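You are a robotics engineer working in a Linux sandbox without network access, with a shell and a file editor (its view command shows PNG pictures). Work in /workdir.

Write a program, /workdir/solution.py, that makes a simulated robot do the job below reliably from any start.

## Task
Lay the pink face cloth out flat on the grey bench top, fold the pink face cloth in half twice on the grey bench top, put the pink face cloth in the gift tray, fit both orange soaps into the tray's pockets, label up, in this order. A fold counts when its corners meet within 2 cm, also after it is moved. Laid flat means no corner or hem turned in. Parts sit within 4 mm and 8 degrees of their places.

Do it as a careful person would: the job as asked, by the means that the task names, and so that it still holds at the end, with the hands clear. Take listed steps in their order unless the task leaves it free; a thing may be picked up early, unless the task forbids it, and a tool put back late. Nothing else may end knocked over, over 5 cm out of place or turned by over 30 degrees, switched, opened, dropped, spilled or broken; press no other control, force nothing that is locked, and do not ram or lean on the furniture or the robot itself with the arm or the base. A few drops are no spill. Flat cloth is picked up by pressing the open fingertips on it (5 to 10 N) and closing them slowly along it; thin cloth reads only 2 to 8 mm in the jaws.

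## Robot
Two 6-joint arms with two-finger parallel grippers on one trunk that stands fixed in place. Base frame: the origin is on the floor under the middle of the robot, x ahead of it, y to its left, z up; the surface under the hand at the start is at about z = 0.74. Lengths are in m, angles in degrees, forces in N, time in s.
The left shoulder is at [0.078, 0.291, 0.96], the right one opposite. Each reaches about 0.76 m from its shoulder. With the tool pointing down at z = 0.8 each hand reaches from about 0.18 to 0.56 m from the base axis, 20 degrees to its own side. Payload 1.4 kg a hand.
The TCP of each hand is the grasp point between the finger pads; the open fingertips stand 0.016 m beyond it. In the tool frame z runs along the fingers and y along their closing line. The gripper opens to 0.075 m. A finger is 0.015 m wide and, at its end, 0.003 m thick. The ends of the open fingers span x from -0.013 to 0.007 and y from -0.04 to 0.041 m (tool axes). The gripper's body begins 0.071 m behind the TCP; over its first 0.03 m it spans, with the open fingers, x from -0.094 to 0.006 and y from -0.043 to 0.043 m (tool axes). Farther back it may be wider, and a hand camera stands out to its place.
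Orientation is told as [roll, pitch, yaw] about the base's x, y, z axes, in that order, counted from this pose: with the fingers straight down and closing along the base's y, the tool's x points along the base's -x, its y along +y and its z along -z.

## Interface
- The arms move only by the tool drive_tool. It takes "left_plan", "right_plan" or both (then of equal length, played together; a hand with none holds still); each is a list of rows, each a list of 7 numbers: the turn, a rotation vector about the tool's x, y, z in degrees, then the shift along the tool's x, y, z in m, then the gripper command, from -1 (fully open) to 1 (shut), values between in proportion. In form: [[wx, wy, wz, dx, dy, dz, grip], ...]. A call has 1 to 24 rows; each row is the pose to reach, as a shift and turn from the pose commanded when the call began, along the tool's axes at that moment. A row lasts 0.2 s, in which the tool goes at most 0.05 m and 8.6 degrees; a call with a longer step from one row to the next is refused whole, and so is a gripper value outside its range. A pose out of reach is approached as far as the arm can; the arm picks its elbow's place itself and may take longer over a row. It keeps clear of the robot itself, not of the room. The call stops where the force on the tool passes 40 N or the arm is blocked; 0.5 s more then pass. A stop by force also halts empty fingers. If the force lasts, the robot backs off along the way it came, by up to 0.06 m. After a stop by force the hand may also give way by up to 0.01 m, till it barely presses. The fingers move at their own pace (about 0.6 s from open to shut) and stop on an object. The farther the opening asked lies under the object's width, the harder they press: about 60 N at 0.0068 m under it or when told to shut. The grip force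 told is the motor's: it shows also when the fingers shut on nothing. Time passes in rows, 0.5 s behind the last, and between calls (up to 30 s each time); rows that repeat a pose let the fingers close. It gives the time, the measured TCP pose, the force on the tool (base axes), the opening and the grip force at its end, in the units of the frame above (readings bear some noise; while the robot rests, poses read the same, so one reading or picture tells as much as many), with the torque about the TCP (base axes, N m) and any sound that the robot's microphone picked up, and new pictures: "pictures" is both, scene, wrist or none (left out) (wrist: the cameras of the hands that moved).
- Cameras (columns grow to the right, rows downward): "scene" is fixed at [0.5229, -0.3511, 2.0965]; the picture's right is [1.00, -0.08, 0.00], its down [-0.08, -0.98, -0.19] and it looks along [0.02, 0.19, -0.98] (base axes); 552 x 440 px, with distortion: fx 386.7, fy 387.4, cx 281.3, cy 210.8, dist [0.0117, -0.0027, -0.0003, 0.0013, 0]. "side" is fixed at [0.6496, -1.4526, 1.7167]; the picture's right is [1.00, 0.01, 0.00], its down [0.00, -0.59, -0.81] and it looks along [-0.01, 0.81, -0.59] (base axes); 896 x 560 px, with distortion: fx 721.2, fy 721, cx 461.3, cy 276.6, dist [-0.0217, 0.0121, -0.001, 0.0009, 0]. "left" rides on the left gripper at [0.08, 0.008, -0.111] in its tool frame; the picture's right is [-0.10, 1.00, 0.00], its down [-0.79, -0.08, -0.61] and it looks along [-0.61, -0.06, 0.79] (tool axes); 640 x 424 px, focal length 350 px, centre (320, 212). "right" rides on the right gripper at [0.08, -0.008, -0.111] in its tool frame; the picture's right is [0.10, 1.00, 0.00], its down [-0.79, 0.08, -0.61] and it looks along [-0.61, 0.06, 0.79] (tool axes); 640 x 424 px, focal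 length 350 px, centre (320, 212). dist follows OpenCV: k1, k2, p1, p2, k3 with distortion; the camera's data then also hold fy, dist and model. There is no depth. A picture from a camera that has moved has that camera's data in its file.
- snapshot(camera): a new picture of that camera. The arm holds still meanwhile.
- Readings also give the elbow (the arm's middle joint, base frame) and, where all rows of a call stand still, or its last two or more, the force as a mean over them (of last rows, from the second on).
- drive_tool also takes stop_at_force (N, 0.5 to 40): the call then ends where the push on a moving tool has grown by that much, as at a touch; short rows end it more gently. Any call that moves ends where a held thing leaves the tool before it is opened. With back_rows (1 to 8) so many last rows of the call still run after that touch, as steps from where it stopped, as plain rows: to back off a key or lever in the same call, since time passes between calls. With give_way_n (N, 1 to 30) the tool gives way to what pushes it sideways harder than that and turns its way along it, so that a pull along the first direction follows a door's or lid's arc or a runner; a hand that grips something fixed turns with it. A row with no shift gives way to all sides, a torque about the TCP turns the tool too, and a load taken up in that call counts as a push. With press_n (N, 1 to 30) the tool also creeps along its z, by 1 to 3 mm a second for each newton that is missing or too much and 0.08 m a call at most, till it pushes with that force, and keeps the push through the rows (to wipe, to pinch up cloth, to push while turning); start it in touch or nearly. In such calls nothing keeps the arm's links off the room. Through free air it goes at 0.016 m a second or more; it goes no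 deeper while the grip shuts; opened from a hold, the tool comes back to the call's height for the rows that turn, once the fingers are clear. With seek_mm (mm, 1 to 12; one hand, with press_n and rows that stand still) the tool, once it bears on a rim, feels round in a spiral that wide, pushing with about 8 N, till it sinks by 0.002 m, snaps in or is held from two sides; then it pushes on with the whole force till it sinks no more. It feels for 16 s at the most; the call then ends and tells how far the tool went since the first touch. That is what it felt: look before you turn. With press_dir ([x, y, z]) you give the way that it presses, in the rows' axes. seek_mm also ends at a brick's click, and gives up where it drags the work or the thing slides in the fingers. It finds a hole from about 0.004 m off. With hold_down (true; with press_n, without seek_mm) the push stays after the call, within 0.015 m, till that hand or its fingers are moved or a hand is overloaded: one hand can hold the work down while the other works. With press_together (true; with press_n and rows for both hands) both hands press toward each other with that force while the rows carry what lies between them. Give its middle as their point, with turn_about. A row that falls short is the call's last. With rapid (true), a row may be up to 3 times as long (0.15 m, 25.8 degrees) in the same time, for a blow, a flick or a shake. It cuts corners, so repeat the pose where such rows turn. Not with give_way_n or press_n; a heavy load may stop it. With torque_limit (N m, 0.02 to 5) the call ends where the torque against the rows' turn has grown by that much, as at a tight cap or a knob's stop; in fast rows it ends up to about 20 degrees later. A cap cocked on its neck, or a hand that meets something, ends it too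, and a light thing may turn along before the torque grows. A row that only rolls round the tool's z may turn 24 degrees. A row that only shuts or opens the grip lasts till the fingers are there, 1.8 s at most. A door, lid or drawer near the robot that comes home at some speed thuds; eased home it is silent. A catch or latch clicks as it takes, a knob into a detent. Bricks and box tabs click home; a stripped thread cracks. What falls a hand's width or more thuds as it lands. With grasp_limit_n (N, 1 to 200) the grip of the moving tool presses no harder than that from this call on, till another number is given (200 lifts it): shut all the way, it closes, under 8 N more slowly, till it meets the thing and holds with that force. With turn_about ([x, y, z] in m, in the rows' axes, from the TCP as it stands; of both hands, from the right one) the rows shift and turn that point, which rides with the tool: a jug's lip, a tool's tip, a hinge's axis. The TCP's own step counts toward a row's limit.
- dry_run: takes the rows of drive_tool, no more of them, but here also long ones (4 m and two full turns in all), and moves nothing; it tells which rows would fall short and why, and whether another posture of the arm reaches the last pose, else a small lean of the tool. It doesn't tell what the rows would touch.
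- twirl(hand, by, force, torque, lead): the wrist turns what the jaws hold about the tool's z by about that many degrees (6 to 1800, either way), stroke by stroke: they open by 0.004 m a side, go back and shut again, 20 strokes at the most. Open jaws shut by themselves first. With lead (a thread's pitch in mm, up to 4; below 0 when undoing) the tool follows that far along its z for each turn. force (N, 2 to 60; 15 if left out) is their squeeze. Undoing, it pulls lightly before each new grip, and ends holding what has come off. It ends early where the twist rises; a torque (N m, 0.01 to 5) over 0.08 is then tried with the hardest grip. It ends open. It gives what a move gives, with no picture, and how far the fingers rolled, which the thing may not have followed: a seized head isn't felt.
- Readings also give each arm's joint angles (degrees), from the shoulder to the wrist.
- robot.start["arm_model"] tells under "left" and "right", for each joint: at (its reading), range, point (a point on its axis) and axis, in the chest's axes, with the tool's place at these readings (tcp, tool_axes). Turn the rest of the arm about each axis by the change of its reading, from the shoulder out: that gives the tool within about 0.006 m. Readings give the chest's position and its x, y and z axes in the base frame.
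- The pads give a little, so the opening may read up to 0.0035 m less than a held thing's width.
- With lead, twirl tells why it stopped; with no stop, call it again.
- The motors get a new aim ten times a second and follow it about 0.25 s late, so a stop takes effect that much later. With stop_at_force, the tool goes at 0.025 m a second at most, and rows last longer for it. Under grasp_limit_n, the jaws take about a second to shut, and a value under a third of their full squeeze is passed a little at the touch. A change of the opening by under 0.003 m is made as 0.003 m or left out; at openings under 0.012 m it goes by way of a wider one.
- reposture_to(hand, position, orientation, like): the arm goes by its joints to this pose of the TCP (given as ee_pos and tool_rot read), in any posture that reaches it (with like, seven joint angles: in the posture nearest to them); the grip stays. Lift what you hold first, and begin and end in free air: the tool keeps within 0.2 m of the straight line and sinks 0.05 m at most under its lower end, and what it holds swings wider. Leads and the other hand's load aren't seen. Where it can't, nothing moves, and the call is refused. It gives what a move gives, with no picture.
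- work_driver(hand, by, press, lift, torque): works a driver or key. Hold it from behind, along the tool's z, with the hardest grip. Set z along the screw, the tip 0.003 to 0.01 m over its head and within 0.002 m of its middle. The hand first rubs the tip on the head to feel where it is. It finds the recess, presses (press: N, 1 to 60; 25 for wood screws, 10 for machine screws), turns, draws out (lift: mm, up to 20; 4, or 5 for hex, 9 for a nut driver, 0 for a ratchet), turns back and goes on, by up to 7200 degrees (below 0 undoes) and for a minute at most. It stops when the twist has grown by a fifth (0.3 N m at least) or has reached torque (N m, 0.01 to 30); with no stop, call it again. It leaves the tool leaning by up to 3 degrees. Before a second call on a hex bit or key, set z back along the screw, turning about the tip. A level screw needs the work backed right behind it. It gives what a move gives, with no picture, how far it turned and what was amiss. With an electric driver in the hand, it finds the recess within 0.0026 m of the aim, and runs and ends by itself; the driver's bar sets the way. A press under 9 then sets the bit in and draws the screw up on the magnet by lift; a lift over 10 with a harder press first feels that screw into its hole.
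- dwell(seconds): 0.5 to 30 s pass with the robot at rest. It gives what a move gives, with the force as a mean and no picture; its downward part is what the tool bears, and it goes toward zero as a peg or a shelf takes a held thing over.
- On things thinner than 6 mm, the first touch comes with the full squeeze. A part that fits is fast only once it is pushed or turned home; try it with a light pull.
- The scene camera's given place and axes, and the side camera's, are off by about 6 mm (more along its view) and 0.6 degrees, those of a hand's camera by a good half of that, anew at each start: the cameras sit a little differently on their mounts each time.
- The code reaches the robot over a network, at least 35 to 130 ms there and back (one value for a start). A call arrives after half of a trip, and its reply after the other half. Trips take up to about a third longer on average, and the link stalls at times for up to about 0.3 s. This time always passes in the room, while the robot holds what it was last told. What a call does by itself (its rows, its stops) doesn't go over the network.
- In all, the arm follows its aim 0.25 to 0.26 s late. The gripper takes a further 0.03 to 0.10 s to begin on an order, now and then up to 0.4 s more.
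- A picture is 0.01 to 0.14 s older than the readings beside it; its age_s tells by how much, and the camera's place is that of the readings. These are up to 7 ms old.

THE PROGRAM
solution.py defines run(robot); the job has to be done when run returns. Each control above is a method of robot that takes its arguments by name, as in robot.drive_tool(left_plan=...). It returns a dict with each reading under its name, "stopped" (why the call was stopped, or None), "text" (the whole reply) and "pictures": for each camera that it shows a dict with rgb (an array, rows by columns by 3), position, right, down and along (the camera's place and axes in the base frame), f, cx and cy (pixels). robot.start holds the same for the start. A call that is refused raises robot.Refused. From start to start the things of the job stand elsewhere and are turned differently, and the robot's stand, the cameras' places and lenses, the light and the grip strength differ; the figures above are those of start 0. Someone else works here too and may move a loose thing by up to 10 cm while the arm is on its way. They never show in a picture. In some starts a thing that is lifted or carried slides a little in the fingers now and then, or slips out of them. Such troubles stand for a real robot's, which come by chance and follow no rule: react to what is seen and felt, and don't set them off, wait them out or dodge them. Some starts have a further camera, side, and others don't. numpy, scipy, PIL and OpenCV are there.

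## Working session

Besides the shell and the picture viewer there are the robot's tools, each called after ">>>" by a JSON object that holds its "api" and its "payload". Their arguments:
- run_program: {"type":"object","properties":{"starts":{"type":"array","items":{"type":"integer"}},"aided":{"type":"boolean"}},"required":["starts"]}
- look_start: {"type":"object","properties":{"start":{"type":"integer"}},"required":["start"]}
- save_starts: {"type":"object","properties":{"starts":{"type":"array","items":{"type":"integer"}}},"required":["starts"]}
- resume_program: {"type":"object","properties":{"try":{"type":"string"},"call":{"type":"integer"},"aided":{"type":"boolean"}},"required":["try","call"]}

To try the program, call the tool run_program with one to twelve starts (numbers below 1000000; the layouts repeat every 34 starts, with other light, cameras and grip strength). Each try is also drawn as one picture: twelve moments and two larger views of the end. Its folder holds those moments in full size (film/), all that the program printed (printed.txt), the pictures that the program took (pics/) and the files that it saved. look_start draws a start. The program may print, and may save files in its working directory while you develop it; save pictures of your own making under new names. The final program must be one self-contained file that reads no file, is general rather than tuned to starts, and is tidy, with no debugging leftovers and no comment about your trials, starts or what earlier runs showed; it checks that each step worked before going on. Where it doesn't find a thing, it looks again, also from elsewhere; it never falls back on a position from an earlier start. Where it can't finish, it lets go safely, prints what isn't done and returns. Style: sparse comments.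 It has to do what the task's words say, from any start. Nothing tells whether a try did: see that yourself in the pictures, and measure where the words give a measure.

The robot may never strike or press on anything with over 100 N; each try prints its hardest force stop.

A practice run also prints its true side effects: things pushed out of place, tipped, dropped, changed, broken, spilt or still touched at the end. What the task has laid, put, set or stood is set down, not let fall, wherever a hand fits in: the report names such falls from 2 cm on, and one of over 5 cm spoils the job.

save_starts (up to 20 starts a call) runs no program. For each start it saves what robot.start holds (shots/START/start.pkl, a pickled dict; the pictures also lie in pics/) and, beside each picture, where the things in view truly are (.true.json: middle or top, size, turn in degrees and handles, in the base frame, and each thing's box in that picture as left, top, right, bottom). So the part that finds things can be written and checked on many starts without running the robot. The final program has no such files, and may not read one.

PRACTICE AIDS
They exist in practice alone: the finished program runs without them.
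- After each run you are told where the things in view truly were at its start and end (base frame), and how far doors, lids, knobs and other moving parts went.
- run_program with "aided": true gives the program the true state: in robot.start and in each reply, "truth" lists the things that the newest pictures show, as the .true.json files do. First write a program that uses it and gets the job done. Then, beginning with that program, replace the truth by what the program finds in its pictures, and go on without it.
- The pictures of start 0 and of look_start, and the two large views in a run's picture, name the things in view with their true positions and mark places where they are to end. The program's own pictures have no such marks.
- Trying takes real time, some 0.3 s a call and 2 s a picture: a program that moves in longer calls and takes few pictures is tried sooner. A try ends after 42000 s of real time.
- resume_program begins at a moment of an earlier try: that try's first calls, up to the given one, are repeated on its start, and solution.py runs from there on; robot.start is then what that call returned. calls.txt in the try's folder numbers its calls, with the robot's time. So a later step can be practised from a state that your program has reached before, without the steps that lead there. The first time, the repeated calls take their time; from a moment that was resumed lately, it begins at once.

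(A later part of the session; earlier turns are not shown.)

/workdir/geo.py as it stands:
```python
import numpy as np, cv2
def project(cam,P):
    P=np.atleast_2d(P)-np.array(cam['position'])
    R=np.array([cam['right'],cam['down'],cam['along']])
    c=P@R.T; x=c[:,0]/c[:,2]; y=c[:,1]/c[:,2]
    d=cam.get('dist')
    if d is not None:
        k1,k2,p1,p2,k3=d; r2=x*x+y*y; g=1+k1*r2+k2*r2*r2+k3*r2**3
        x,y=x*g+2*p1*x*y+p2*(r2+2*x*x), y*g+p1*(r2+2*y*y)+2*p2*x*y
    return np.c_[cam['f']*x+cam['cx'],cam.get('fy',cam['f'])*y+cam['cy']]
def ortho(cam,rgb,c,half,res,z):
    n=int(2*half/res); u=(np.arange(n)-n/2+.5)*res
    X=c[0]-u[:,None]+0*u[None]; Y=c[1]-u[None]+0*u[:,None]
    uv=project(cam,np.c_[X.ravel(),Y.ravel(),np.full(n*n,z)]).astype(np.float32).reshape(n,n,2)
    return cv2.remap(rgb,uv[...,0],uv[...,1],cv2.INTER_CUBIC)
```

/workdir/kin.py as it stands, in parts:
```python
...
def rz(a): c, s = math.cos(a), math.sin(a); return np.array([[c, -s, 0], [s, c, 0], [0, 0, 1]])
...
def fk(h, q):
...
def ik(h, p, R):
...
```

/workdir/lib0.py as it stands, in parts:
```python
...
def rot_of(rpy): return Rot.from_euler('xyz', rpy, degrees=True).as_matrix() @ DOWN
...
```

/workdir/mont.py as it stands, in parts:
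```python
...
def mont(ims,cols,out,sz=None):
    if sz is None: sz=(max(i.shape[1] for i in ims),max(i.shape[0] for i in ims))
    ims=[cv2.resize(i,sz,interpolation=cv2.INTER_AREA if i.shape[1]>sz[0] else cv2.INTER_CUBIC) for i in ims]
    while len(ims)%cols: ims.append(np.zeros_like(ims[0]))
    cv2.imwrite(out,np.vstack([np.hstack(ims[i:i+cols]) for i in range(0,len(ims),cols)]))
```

```bash
cd /workdir; ls runs runs/*7; cat runs/*_start0/printed.txt | tail -n 130 | cut -c1-210 | grep -v "^right_\|^chest"
```

```text
runs:
003_start0
004_start0
004_start26
004_start7

runs/004_start7:
calls.txt
film
film.png
log.pkl
pics
printed.txt
solution.py
left joints allow a turn about the tool's z of: [130.0, -110.0]
16.821752309799194
   | ["left joints allow a turn about the tool's z of: [130.0, -110.0]"]
pinch      t=10.1 l p=[0.5249 0.2186 0.7572] err=[ 12.0024  -1.4209 -12.8   ] rot=[0.0, -11.4, 0.2] F=[-11.4, 1.5, 10.1] w=0.0036 ff=60.2 j=[9.7, 56.0, 0.0, 72.7, 40.0, 92.0, 9.7] stop=None
52.820847511291504
   | ["left joints allow a turn about the tool's z of: [130.0, -110.0]"]
lift       t=11.5 l p=[0.5144 0.2205 0.769 ] err=[-10.5   1.9 -48.2] rot=[0.5, -8.3, 0.1] F=[-0.7, -0.1, -3.7] w=0.0035 ff=59.8 j=[9.7, 55.5, 0.0, 70.8, 45.7, 91.9, 9.7] stop=None
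66.18443393707275
{'name': 'pink face cloth', 'centre': [0.62, 0.23, 0.757], 'corners': [[0.519, 0.273, 0.749], [0.547, 0.137, 0.75], [0.744, 0.176, 0.755], [0.671, 0.289, 0.758]], 'top_z': 0.789, 'own_corners': [[0.613, 0.257, 
   | ["left joints allow a turn about the tool's z of: [130.0, -110.0]"]
lift       t=15.4 l p=[0.4595 0.2009 1.1111] err=[  9.5   0.9 -38.9] rot=[0.1, -47.2, -0.4] F=[0.4, 1.4, -5.2] w=0.0035 ff=60.1 j=[17.8, 2.6, 0.0, 81.7, 49.9, 102.8, 12.1] stop=None
98.82218217849731
{'name': 'pink face cloth', 'centre': [0.488, 0.202, 0.95], 'corners': [[0.429, 0.181, 0.909], [0.529, 0.135, 0.874], [0.515, 0.253, 0.842], [0.442, 0.254, 0.86]], 'top_z': 1.119, 'own_corners': [[0.493, 0.178,
dict_keys(['stopped', 'text', 'taken', 'truth', 'pictures'])
{'stopped': None, 'text': 'left hand would fall short: row 2 (row 2: joint 4 at its end (1 is at the shoulder); short by 0.447 m and 0.0 degrees; no clear posture reaches the last pose from here)', 'left hand w
start      t=0.0 l p=[0.2988 0.1485 0.962 ] err=[0. 0. 0.] rot=[-0.5, -0.1, -0.3] F=[0.1, -0.6, -0.1] w=0.075 ff=0.1 j=[28.0, 10.5, 0.0, 97.2, 72.0, 89.5, 27.6] stop=None
start      t=0.0 r p=[ 0.2624 -0.4642  0.9605] err=[0. 0. 0.] rot=[-0.5, 0.7, -0.4] F=[0.2, 0.3, 0.0] w=0.075 ff=0.0 j=[-33.3, 5.7, 0.0, 103.2, 71.5, 90.8, -32.9] stop=None
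above      t=2.7 l p=[0.3308 0.2475 0.8045] err=[ 0.8 -2.5  4.5] rot=[-0.3, -0.6, 0.5] F=[0.7, 0.0, 2.3] w=0.04 ff=0.1 j=[9.3, 22.3, 0.0, 120.5, 36.5, 89.8, 9.8] stop=None
z0.78      t=4.0 l p=[0.3305 0.2476 0.7845] err=[ 0.5 -2.4  4.5] rot=[-0.3, -0.5, 0.4] F=[0.6, -0.6, 2.6] w=0.04 ff=0.2 j=[9.3, 25.4, 0.0, 121.7, 32.4, 89.8, 9.7] stop=None
z0.77      t=5.4 l p=[0.3323 0.2476 0.7765] err=[ 2.3 -2.4  6.5] rot=[-0.3, -0.6, 0.4] F=[1.1, -1.4, 2.7] w=0.04 ff=0.1 j=[9.2, 26.9, 0.0, 121.9, 30.6, 89.8, 9.6] stop=None
z0.76      t=6.8 l p=[0.3327 0.2478 0.7657] err=[ 2.7 -2.2  5.7] rot=[-0.3, -0.6, 0.4] F=[-0.2, -1.7, 3.2] w=0.04 ff=0.1 j=[9.2, 28.7, 0.0, 122.3, 28.4, 89.8, 9.6] stop=None
z0.75      t=8.2 l p=[0.3319 0.2477 0.756 ] err=[ 1.9 -2.3  6. ] rot=[-0.3, -0.3, 0.4] F=[0.6, -1.5, 6.0] w=0.04 ff=0.1 j=[9.2, 30.5, 0.0, 122.4, 26.7, 89.8, 9.6] stop=None
z0.74      t=9.5 l p=[0.3319 0.2478 0.7557] err=[ 1.9 -2.2 15.7] rot=[-0.2, -0.2, 0.4] F=[-1.7, -0.7, 11.7] w=0.0399 ff=0.2 j=[9.2, 30.6, 0.0, 122.4, 26.7, 89.8, 9.6] stop=None
z0.73      t=10.9 l p=[0.3322 0.2479 0.7552] err=[ 2.2 -2.1 25.2] rot=[-0.2, 0.1, 0.4] F=[-4.2, -0.5, 21.6] w=0.0398 ff=0.1 j=[9.2, 31.0, 0.0, 122.0, 27.1, 89.8, 9.6] stop=None
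z0.72      t=12.3 l p=[0.3323 0.248  0.7548] err=[ 2.3 -2.  34.8] rot=[-0.1, 0.6, 0.4] F=[-2.8, 0.2, 29.6] w=0.0398 ff=0.1 j=[9.2, 31.4, 0.0, 121.5, 27.7, 89.8, 9.6] stop=None
z0.71      t=13.7 l p=[0.3305 0.2483 0.7521] err=[ 0.5 -1.7 42.1] rot=[0.1, 1.3, 0.4] F=[-3.0, -0.7, 35.9] w=0.0398 ff=0.0 j=[9.2, 32.2, 0.0, 121.2, 28.0, 89.9, 9.6] stop=None
z0.73      t=15.0 l p=[0.3322 0.2479 0.7552] err=[ 2.2 -2.1 25.2] rot=[-0.1, 0.6, 0.4] F=[4.8, -2.4, 20.0] w=0.0398 ff=0.0 j=[9.2, 31.4, 0.0, 121.4, 27.8, 89.8, 9.6] stop=None
z0.75      t=16.4 l p=[0.3322 0.2475 0.7558] err=[ 2.2 -2.5  5.8] rot=[-0.2, 0.3, 0.3] F=[4.7, -2.2, 5.2] w=0.0399 ff=0.1 j=[9.3, 31.0, 0.0, 121.8, 27.5, 89.8, 9.6] stop=None
z0.77      t=17.8 l p=[0.3307 0.248  0.7642] err=[ 0.7 -2.  -5.8] rot=[-0.2, 0.2, 0.4] F=[3.8, -1.3, -2.5] w=0.04 ff=0.1 j=[9.2, 29.2, 0.0, 122.0, 28.9, 89.8, 9.6] stop=None
z0.79      t=19.2 l p=[0.3234 0.2493 0.7836] err=[-6.6 -0.7 -6.4] rot=[0.0, 1.1, 0.4] F=[-0.8, 0.0, -2.4] w=0.04 ff=0.0 j=[9.2, 25.7, 0.0, 122.0, 33.4, 89.8, 9.6] stop=None
above      t=21.5 l p=[0.4187 0.0982 0.8041] err=[-1.3 -1.8  4.1] rot=[-1.1, -0.2, 39.4] F=[-8.4, 4.1, 0.8] w=0.04 ff=0.1 j=[23.7, 42.4, 0.0, 87.2, 49.3, 89.7, 63.1] stop=None
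z0.78      t=22.9 l p=[0.4199 0.0975 0.7901] err=[-0.1 -2.5 10.1] rot=[-0.8, 0.0, 39.4] F=[-1.6, 0.4, 2.5] w=0.04 ff=0.1 j=[23.8, 44.4, 0.0, 87.3, 47.6, 89.7, 63.2] stop=None
z0.77      t=24.3 l p=[0.4224 0.0965 0.7803] err=[ 2.4 -3.5 10.3] rot=[-1.0, -0.1, 39.5] F=[-0.5, 1.1, 3.2] w=0.04 ff=0.1 j=[23.8, 45.8, 0.0, 87.3, 45.9, 89.7, 63.2] stop=None
z0.76      t=25.7 l p=[0.4235 0.0962 0.7713] err=[ 3.5 -3.8 11.3] rot=[-1.2, -0.2, 39.5] F=[0.6, 0.9, 2.7] w=0.04 ff=0.0 j=[23.7, 46.9, 0.0, 87.5, 44.4, 89.7, 63.2] stop=None
z0.75      t=27.0 l p=[0.4235 0.0969 0.7601] err=[ 3.5 -3.1 10.1] rot=[-1.1, -0.2, 39.5] F=[0.4, 0.5, 3.1] w=0.04 ff=0.1 j=[23.7, 48.3, 0.0, 88.0, 42.7, 89.7, 63.2] stop=None
z0.74      t=28.4 l p=[0.4236 0.0964 0.7546] err=[ 3.6 -3.6 14.6] rot=[-1.2, -0.2, 39.5] F=[1.4, 0.5, 7.2] w=0.04 ff=0.1 j=[23.7, 48.9, 0.0, 88.2, 41.7, 89.7, 63.2] stop=None
z0.73      t=29.8 l p=[0.4236 0.0962 0.7542] err=[ 3.6 -3.8 24.2] rot=[-1.2, -0.2, 39.5] F=[-4.5, 1.9, 9.7] w=0.04 ff=0.2 j=[23.7, 49.0, 0.0, 88.2, 41.7, 89.6, 63.2] stop=None
z0.72      t=31.2 l p=[0.4237 0.0965 0.7537] err=[ 3.7 -3.5 33.7] rot=[-1.2, -0.1, 39.6] F=[-2.9, 1.9, 14.5] w=0.0401 ff=0.1 j=[23.6, 49.0, 0.0, 88.2, 41.6, 89.6, 63.2] stop=None
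z0.71      t=32.5 l p=[0.4235 0.0961 0.7534] err=[ 3.5 -3.9 43.4] rot=[-1.4, 0.3, 39.7] F=[-5.4, 3.9, 19.6] w=0.0401 ff=0.3 j=[23.5, 49.2, 0.0, 88.1, 41.6, 89.1, 63.2] stop=None
z0.73      t=33.9 l p=[0.4237 0.0964 0.7541] err=[ 3.7 -3.6 24.1] rot=[-1.4, 0.3, 39.8] F=[-1.1, 2.0, 11.4] w=0.0401 ff=0.6 j=[23.5, 49.0, 0.0, 88.1, 41.7, 89.1, 63.2] stop=None
z0.75      t=35.3 l p=[0.4236 0.0965 0.7548] err=[ 3.6 -3.5  4.8] rot=[-1.4, 0.3, 39.8] F=[3.0, -0.5, 1.7] w=0.04 ff=0.1 j=[23.4, 48.9, 0.0, 88.2, 41.8, 89.1, 63.2] stop=None
z0.77      t=36.7 l p=[0.4149 0.1025 0.7568] err=[ -5.1   2.5 -13.2] rot=[1.0, 1.0, 39.8] F=[3.4, -0.3, -4.6] w=0.04 ff=0.1 j=[23.4, 48.7, 0.0, 88.1, 44.4, 89.6, 63.2] stop=None
z0.79      t=38.0 l p=[0.4143 0.1022 0.7788] err=[ -5.7   2.2 -11.2] rot=[1.1, 1.0, 39.8] F=[0.1, 0.9, -3.8] w=0.04 ff=0.0 j=[23.5, 46.1, 0.0, 87.3, 48.0, 89.6, 63.2] stop=None
s0         t=39.2 l p=[0.4191 0.1012 0.7982] err=[ -4.9   1.2 -11.8] rot=[1.0, 1.0, 39.8] F=[-0.7, 0.5, -2.9] w=0.04 ff=0.1 j=[23.3, 45.0, 0.0, 84.4, 52.0, 89.6, 63.2] stop=None
s0         t=40.4 l p=[0.4238 0.0999 0.8028] err=[-4.2 -0.1 -7.2] rot=[0.5, 0.7, 39.9] F=[-3.2, 1.1, -1.9] w=0.04 ff=0.2 j=[23.2, 45.0, 0.0, 83.1, 52.6, 89.6, 63.2] stop=None
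s0         t=41.5 l p=[0.4283 0.0984 0.8069] err=[-3.7 -1.6 -3.1] rot=[0.0, 0.4, 40.0] F=[-4.9, 2.3, -0.5] w=0.04 ff=0.1 j=[23.2, 45.1, 0.0, 81.9, 53.2, 89.6, 63.1] stop=None
s0         t=42.7 l p=[0.4331 0.0965 0.8114] err=[-2.9 -3.5  1.4] rot=[-0.6, 0.1, 40.0] F=[-7.5, 2.1, -0.4] w=0.04 ff=0.0 j=[23.1, 45.1, 0.0, 80.7, 53.7, 89.6, 63.1] stop=None
s0         t=43.9 l p=[0.433  0.0963 0.8115] err=[ 1.  -3.7  1.5] rot=[-0.7, 0.1, 40.0] F=[4.2, -2.2, -0.3] w=0.04 ff=0.0 j=[23.2, 45.0, 0.0, 80.8, 53.6, 89.6, 63.1] stop=None
s0         t=45.1 l p=[0.4258 0.099  0.807 ] err=[-2.2 -1.  -3. ] rot=[0.4, 0.6, 39.9] F=[6.3, -3.4, -0.7] w=0.04 ff=0.0 j=[23.2, 45.0, 0.0, 82.1, 53.5, 89.6, 63.1] stop=None
s0         t=46.2 l p=[0.4206 0.1001 0.803 ] err=[-3.4  0.1 -7. ] rot=[1.1, 1.0, 39.8] F=[9.2, -4.1, -1.1] w=0.04 ff=0.0 j=[23.4, 44.9, 0.0, 83.3, 53.2, 89.6, 63.2] stop=None
s0         t=47.4 l p=[0.4169 0.1011 0.8024] err=[-3.1  1.1 -7.6] rot=[1.2, 1.0, 39.8] F=[8.8, -3.3, -1.5] w=0.04 ff=0.0 j=[23.4, 44.3, 0.0, 84.6, 52.6, 89.6, 63.2] stop=None
s0         t=48.6 l p=[0.414  0.1023 0.8026] err=[-2.   2.3 -7.4] rot=[1.1, 1.0, 39.8] F=[8.5, -3.4, -1.4] w=0.04 ff=0.0 j=[23.5, 43.6, 0.0, 85.8, 52.1, 89.6, 63.2] stop=None
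s0         t=49.8 l p=[0.4099 0.1019 0.8019] err=[-2.1  1.9 -8.1] rot=[1.2, 1.0, 39.6] F=[8.9, -3.0, -1.6] w=0.04 ff=0.1 j=[23.7, 43.0, 0.0, 87.1, 51.5, 89.6, 63.3] stop=None
s1         t=51.0 l p=[0.4095 0.1037 0.8023] err=[-2.5 -0.3 -7.7] rot=[1.1, 1.0, 39.7] F=[8.9, -2.9, -1.9] w=0.04 ff=0.1 j=[23.5, 42.6, 0.0, 87.6, 51.3, 89.6, 63.3] stop=None
s1         t=52.1 l p=[0.4079 0.1053 0.803 ] err=[-4.1 -2.7 -7. ] rot=[1.2, 1.0, 39.8] F=[7.8, -4.2, -2.1] w=0.04 ff=0.0 j=[23.4, 42.2, 0.0, 88.2, 51.1, 89.6, 63.2] stop=None
s1         t=53.3 l p=[0.408  0.1083 0.8026] err=[-4.  -3.7 -7.4] rot=[1.2, 1.0, 40.1] F=[8.1, -3.9, -1.3] w=0.04 ff=0.1 j=[23.0, 42.0, 0.0, 88.7, 50.9, 89.6, 63.1] stop=None
s1         t=54.5 l p=[0.4085 0.113  0.8031] err=[-3.5 -3.  -6.9] rot=[1.2, 1.0, 40.2] F=[8.0, -3.7, -2.2] w=0.04 ff=0.1 j=[22.4, 41.6, 0.0, 89.2, 50.7, 89.6, 62.5] stop=None
s1         t=55.7 l p=[0.4078 0.1121 0.8032] err=[-4.2  0.1 -6.8] rot=[1.2, 1.0, 40.0] F=[5.5, -2.4, -1.7] w=0.04 ff=0.0 j=[22.6, 41.6, 0.0, 89.2, 50.7, 89.6, 62.6] stop=None
s1         t=56.9 l p=[0.4068 0.1099 0.8033] err=[-5.2  1.9 -6.7] rot=[1.2, 1.0, 39.7] F=[2.3, -0.1, -1.8] w=0.04 ff=0.1 j=[22.9, 41.6, 0.0, 89.2, 50.7, 89.6, 62.6] stop=None
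s1         t=58.0 l p=[0.4057 0.107  0.8035] err=[-6.3  3.  -6.5] rot=[1.2, 1.0, 39.6] F=[-0.3, 1.9, -2.8] w=0.04 ff=0.1 j=[23.3, 41.6, 0.0, 89.2, 50.7, 89.6, 62.9] stop=None
s1         t=59.2 l p=[0.4054 0.1032 0.8043] err=[-6.6  3.2 -5.7] rot=[1.0, 0.9, 39.6] F=[-3.2, 2.4, -2.0] w=0.04 ff=0.1 j=[23.8, 41.6, 0.0, 88.9, 50.7, 89.6, 63.4] stop=None
s1         t=60.4 l p=[0.4074 0.0974 0.8067] err=[-4.6  1.4 -3.3] rot=[0.4, 0.6, 39.5] F=[-4.2, 2.8, -1.1] w=0.04 ff=0.0 j=[24.4, 41.6, 0.0, 88.2, 50.8, 89.6, 64.0] stop=None
s1         t=61.6 l p=[0.4094 0.0934 0.8086] err=[-2.6  1.4 -1.4] rot=[-0.1, 0.4, 39.6] F=[-5.1, 3.8, -0.9] w=0.04 ff=0.0 j=[24.9, 41.7, 0.0, 87.6, 50.8, 89.6, 64.4] stop=None
s2         t=62.8 l p=[0.4097 0.093  0.8099] err=[-2.3  1.  -4.1] rot=[-0.1, 0.4, 39.6] F=[-4.9, 3.8, -1.0] w=0.04 ff=0.1 j=[24.9, 41.7, 0.0, 87.3, 51.1, 89.6, 64.4] stop=None
s2         t=63.9 l p=[0.4089 0.0933 0.8114] err=[-3.1  1.3 -6.6] rot=[0.3, 0.5, 39.6] F=[-3.6, 1.6, -2.1] w=0.04 ff=0.1 j=[24.9, 41.6, 0.0, 87.0, 51.9, 89.6, 64.4] stop=None
s2         t=65.1 l p=[0.4075 0.094  0.8128] err=[-4.5  2.  -9.2] rot=[0.6, 0.7, 39.6] F=[-3.5, 3.1, -2.8] w=0.04 ff=0.0 j=[24.9, 41.6, 0.0, 86.7, 52.5, 89.6, 64.5] stop=None
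s2         t=66.3 l p=[0.4059 0.0944 0.8136] err=[ -6.1   2.4 -12.4] rot=[1.1, 0.9, 39.6] F=[-1.9, 2.2, -3.3] w=0.04 ff=0.1 j=[24.9, 41.6, 0.0, 86.6, 53.2, 89.6, 64.5] stop=None
s2         t=67.5 l p=[0.4064 0.0944 0.8135] err=[-5.6  2.4 -8.5] rot=[1.0, 0.9, 39.6] F=[-1.1, 1.1, -2.3] w=0.04 ff=0.0 j=[24.9, 41.6, 0.0, 86.5, 53.1, 89.6, 64.5] stop=None
s2         t=68.6 l p=[0.4065 0.0945 0.8137] err=[-5.5  2.5 -4.3] rot=[1.0, 0.9, 39.6] F=[-2.7, 1.3, -2.1] w=0.04 ff=0.0 j=[24.9, 41.6, 0.0, 86.5, 53.1, 89.6, 64.5] stop=None
s2         t=70.0 l p=[0.4083 0.0935 0.8134] err=[-3.7  1.5 -0.6] rot=[0.6, 0.7, 39.6] F=[-0.1, 0.3, 0.2] w=0.04 ff=0.0 j=[24.9, 41.6, 0.0, 86.5, 52.7, 89.6, 64.5] stop=None
s2         t=71.2 l p=[0.4105 0.0924 0.8133] err=[-1.5  0.4  3.3] rot=[0.0, 0.4, 39.6] F=[-1.7, 1.1, 1.9] w=0.04 ff=0.1 j=[24.9, 41.6, 0.0, 86.5, 52.0, 89.6, 64.5] stop=None
s2         t=72.3 l p=[0.413  0.091  0.8127] err=[ 1.  -1.   6.7] rot=[-0.6, 0.1, 39.6] F=[-0.1, 0.5, 1.8] w=0.04 ff=0.1 j=[24.9, 41.7, 0.0, 86.5, 51.3, 89.6, 64.5] stop=None
s2         t=73.5 l p=[0.4151 0.0902 0.8124] err=[ 3.1 -1.8 10.4] rot=[-1.1, -0.1, 39.6] F=[1.0, 1.0, 2.9] w=0.04 ff=0.1 j=[24.9, 41.7, 0.0, 86.6, 50.8, 89.6, 64.5] stop=None
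   | ["stopped in row 3 (left hand): the force on the tool changed by as much as was asked; the commanded pose now lies on the row's line, as far along as the tool got"]
stopf      t=77.0 l p=[0.4228 0.0947 0.7549] err=[0. 0. 0.] rot=[-1.0, 0.1, 40.1] F=[-0.4, -0.5, 0.8] w=0.04 ff=0.2 j=[23.8, 49.0, 0.0, 87.9, 42.2, 89.5, 64.0] stop=stopped in row 3 (left hand): the force on th
time_s: 77.0
left_ee_pos: [0.4228, 0.0947, 0.7549]
left_tool_rot: [-1.0, 0.1, 40.1]
left_wrist_force: [-0.4, -0.5, 0.8]
left_torque: [-0.04, -0.06, 0.01]
left_width: 0.04
left_finger_force: 0.2
left_joint angles: [23.8, 49.0, 0.0, 87.9, 42.2, 89.5, 64.0]
left_elbow: [0.261, 0.211, 1.1331]
left joints allow a turn about the tool's z of: [190.0, -50.0]
stopped in row 3 (left hand): the force on the tool changed by as much as was asked; the commanded pose now lies on the row's line, as far along as the tool got
up         t=78.6 l p=[0.4212 0.0957 0.8072] err=[-1.6  1.  -7.7] rot=[0.6, 0.5, 40.0] F=[0.8, 0.5, -2.1] w=0.04 ff=0.1 j=[24.0, 44.3, 0.0, 83.2, 53.2, 89.8, 63.9] stop=None
repost     t=79.7 l p=[0.4062 0.1418 0.8456] err=[ 6.2 -8.2 -4.4] rot=[-0.5, -0.7, 5.1] F=[7.6, -2.7, -0.5] w=0.04 ff=0.0 j=[21.5, 36.9, 0.0, 86.5, 55.8, 89.8, 26.6] stop=None
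time_s: 79.7
left_ee_pos: [0.4062, 0.1418, 0.8456]
left_tool_rot: [-0.5, -0.7, 5.1]
left_wrist_force: [7.6, -2.7, -0.5]
left_torque: [-0.1, -0.08, 0.05]
left_width: 0.04
left_finger_force: 0.0
left_joint angles: [21.5, 36.9, 0.0, 86.5, 55.8, 89.8, 26.6]
left_elbow: [0.226, 0.2349, 1.1709]
after      t=81.0 l p=[0.4026 0.1458 0.8311] err=[ 2.6 -4.2 11.1] rot=[-0.6, -1.1, 0.4] F=[0.3, 0.4, 3.5] w=0.04 ff=0.1 j=[21.7, 36.9, 0.0, 89.9, 51.9, 89.8, 22.0] stop=None
187.59727263450623
```

```bash
cd /workdir; python3 - <<'E'
exec(open('lib0.py').read()); exec(open('kin.py').read())
for st in [0,7,26]:
    L=pickle.load(open(f'runs/004_start{st}/log.pkl','rb'))
    D=[];T=[]
    for e in L[2:-4]:
        h=e['h']; q=ik(h,np.array(e[h+'_ee_pos']),rot_of(e[h+'_tool_rot'])); qc=ik(h,*e['cmd'])
        J=fk(h,q)[2]; F=e.get(h+'_mean force',e[h+'_wrist_force']); tau=-J.T@np.r_[F,e[h+'_torque']]
        D.append(qc-q);T.append(tau)
        if st==0 and len(D)<28: print(e['tag'],np.degrees(qc-q).round(2),tau.round(2),F)
    D=np.array(D);T=np.array(T)
    print([np.polyfit(D[:,j],T[:,j],1).round(2) for j in range(6)])
    free=np.array([e['tag'][0]=='s' for e in L[2:-4]])
    print('free range',np.degrees(D[free].min(0)).round(2),np.degrees(D[free].max(0)).round(2))
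E
```

```text
above [-0.25  0.99 -0.05 -0.29  0.19 -0.75] [-0.14  0.68  0.49 -0.1   0.22 -0.11] [0.2, -0.83, 2.72]
z0.78 [-0.25  1.01 -0.11 -0.35  0.21 -0.65] [-0.15  0.68  0.46 -0.11  0.2  -0.14] [0.23, -0.97, 2.74]
z0.77 [-0.2   1.15  0.31 -0.82  0.2  -0.6 ] [-0.18  0.72  0.46 -0.12  0.23 -0.14] [0.19, -1.04, 2.89]
z0.76 [-0.16  1.    0.32 -0.68  0.2  -0.56] [-0.21  0.77  0.34 -0.22  0.25 -0.15] [-0.21, -1.11, 3.31]
z0.75 [-0.17  0.98  0.39 -1.03  0.25 -0.57] [-0.15  1.12  0.63 -0.17  0.12 -0.09] [0.31, -0.78, 4.35]
z0.74 [-0.2   2.65  0.74 -3.15  0.16 -0.6 ] [-0.27  2.6   0.6  -1.06  0.11 -0.09] [-1.8, -0.84, 12.04]
z0.73 [-0.14  4.15  1.27 -5.48  0.21 -0.54] [-0.21  4.6   0.73 -1.93  0.01 -0.06] [-4.44, -0.11, 21.19]
z0.72 [-0.13  5.58  1.89 -8.05  0.2  -0.53] [-0.26  6.84  2.08 -2.1  -0.05 -0.08] [-3.43, -0.5, 29.13]
z0.71 [ -0.17   6.78   2.08 -10.16   0.12  -0.57] [-0.23  8.34  2.64 -2.41 -0.15 -0.06] [-3.58, -0.32, 34.99]
z0.73 [-0.15  3.76  1.84 -6.17  0.2  -0.55] [-0.26  6.05  3.74 -0.43 -0.07 -0.07] [2.84, -1.5, 21.75]
z0.75 [-0.21  0.44  1.16 -1.85  0.25 -0.51] [-0.16  2.54  2.72  0.72 -0.   -0.07] [4.6, -1.47, 6.58]
z0.77 [-0.16 -1.25  0.19  0.9   0.23 -0.56] [-0.03  0.14  1.62  1.31  0.09 -0.09] [4.49, -1.13, -3.23]
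z0.79 [-0.16 -0.81 -0.95  0.68  0.18 -0.56] [-0.15 -0.77 -0.34  0.26  0.15 -0.08] [0.0, -0.76, -3.46]
above [-0.19  1.35 -1.36  1.08  0.32  0.41] [-0.16 -1.01 -2.8  -2.03  0.    0.4 ] [-7.55, 3.98, 0.75]
z0.78 [-0.2   1.42 -0.02 -0.69  0.36  0.4 ] [-0.07  0.42 -0.51 -0.74  0.11  0.17] [-2.24, 1.27, 2.4]
z0.77 [-0.18  1.17  0.52 -0.75  0.36  0.32] [ 0.18  0.85  0.19 -0.3   0.04  0.1 ] [-0.46, 0.92, 2.69]
z0.76 [-0.16  1.31  0.54 -0.69  0.36  0.34] [-0.03  1.14  0.53 -0.14  0.16  0.07] [-0.02, 0.11, 3.12]
z0.75 [-0.09  1.21  0.43 -0.57  0.32  0.41] [ 0.06  1.16  0.64 -0.05  0.12 -0.01] [0.42, -0.04, 2.98]
z0.74 [-0.13  1.83  0.44 -1.11  0.36  0.37] [ 0.17  2.59  1.46  0.01  0.05 -0.03] [0.85, 0.0, 6.36]
z0.73 [-0.15  3.1   0.59 -2.53  0.36  0.35] [ 0.05  2.98  0.39 -1.18  0.15  0.13] [-3.12, 1.87, 9.84]
z0.72 [-0.07  4.39  0.66 -3.93  0.45  0.32] [ 0.08  4.53  0.83 -1.57  0.29  0.15] [-4.05, 2.39, 14.51]
z0.71 [ 0.04  5.74  0.56 -5.19  0.9   0.33] [ 0.28  5.9   0.91 -2.13  0.24  0.23] [-5.79, 3.88, 19.05]
z0.73 [ 0.09  3.04  0.58 -2.5   0.9   0.28] [ 0.08  4.21  1.39 -0.82  0.23  0.11] [-2.03, 1.4, 12.08]
z0.75 [0.1  0.53 0.19 0.39 0.9  0.29] [ 0.12  1.99  1.65  0.53  0.09 -0.07] [2.2, -0.84, 3.76]
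z0.77 [ 0.2  -1.7  -0.51  0.86  0.44  0.41] [ 0.24 -0.76  0.39  0.79 -0.15 -0.09] [2.47, -0.7, -3.55]
z0.79 [ 0.11 -1.32 -0.68  0.57  0.4   0.33] [ 0.06 -1.41 -0.88 -0.01 -0.11  0.04] [-0.65, 0.52, -3.55]
s0 [ 0.05 -1.38 -0.67  0.7   0.44  0.26] [-0.04 -1.43 -0.89 -0.01 -0.09  0.04] [-0.64, 0.26, -3.56]
[array([45.77,  0.09]), array([53.63,  0.34]), array([97.53,  0.31]), array([11.71,  0.09]), array([ 5.93, -0.02]), array([11.94, -0.03])]
free range [-0.54 -1.69 -1.36 -0.79  0.32 -0.62] [0.32 1.12 0.87 1.08 0.44 0.66]
[array([36.38,  0.12]), array([50.97,  0.44]), array([92.68, -0.12]), array([13.41,  0.18]), array([-3.45,  0.04]), array([15.44, -0.03])]
free range [-0.47 -1.94 -1.25 -0.78  0.44 -0.71] [0.38 0.98 1.06 0.5  0.54 0.58]
[array([26.19,  0.07]), array([50.55,  0.35]), array([98.24,  0.14]), array([13.37,  0.09]), array([ 6.98, -0.04]), array([20.36, -0.09])]
free range [-0.41 -1.77 -1.33 -0.84  0.49 -0.5 ] [0.37 1.14 1.06 0.69 0.59 0.64]
```

```bash
cd /workdir; python3 - <<'E'
exec(open('lib0.py').read()); exec(open('kin.py').read())
from geo import *; from mont import *; import json
ims=[]
for i in [3,6,15,17,22,27,26,21,32]:
    s=pickle.load(open(f'shots/{i}/start.pkl','rb')); T={t['name']:t for t in json.load(open(f'shots/{i}/pics/000_scene.true.json'))['things']}
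    t=T['wooden gift tray']; cam=s['pictures']['right']; im=cam['rgb'][...,::-1].copy()
    P=np.array([[a*.134,b*.103,0.016] for a,b in[(1,1),(1,-1),(-1,-1),(-1,1)]])@rz(math.radians(t['yaw'])).T+t['centre']
    cv2.polylines(im,[project(cam,P).astype(np.int32)],True,(0,0,255),1)
    p,R=np.array(s['right_ee_pos']),rot_of(s['right_tool_rot'])
    for y in(-.0375,.0375):
        for x in (-0.013,0.007,0): cv2.circle(im,tuple(project(cam,p+R@[x,y,.016])[0].astype(int)),2,(0,255,0),-1)
    print(i,R.T@(cam['position']-p),R.T@cam['along'],R.T@cam['right'],cam['f'])
    ims.append(im)
mont(ims,3,'v/m0.png')
E
```

```text
3 [ 0.0807 -0.0074 -0.1113] [-0.6089  0.0589  0.7911] [0.0967 0.9953 0.0003] 349.6
6 [ 0.0804 -0.0082 -0.1115] [-0.609   0.0584  0.7909] [0.0963 0.9954 0.0006] 349.6
15 [ 0.0795 -0.0082 -0.1116] [-0.6085  0.0592  0.7914] [0.0977 0.9952 0.0007] 349.6
17 [ 0.0807 -0.0066 -0.1114] [-0.6088  0.0589  0.7912] [ 0.0959  0.9954 -0.0003] 349.6
22 [ 0.0802 -0.0086 -0.1114] [-0.6097  0.0585  0.7905] [0.0966 0.9954 0.0008] 349.6
27 [ 0.0812 -0.007  -0.1115] [-0.6089  0.0597  0.791 ] [0.0983 0.9952 0.0006] 349.6
26 [ 0.0808 -0.0072 -0.1112] [-0.608   0.0608  0.7916] [ 0.0975  0.9953 -0.0017] 349.6
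21 [ 0.0802 -0.009  -0.1119] [-0.6095  0.061   0.7905] [ 0.0994  0.9951 -0.0002] 349.6
32 [ 0.0797 -0.0075 -0.1114] [-0.6095  0.0598  0.7905] [0.0981 0.9952 0.0003] 349.6
```

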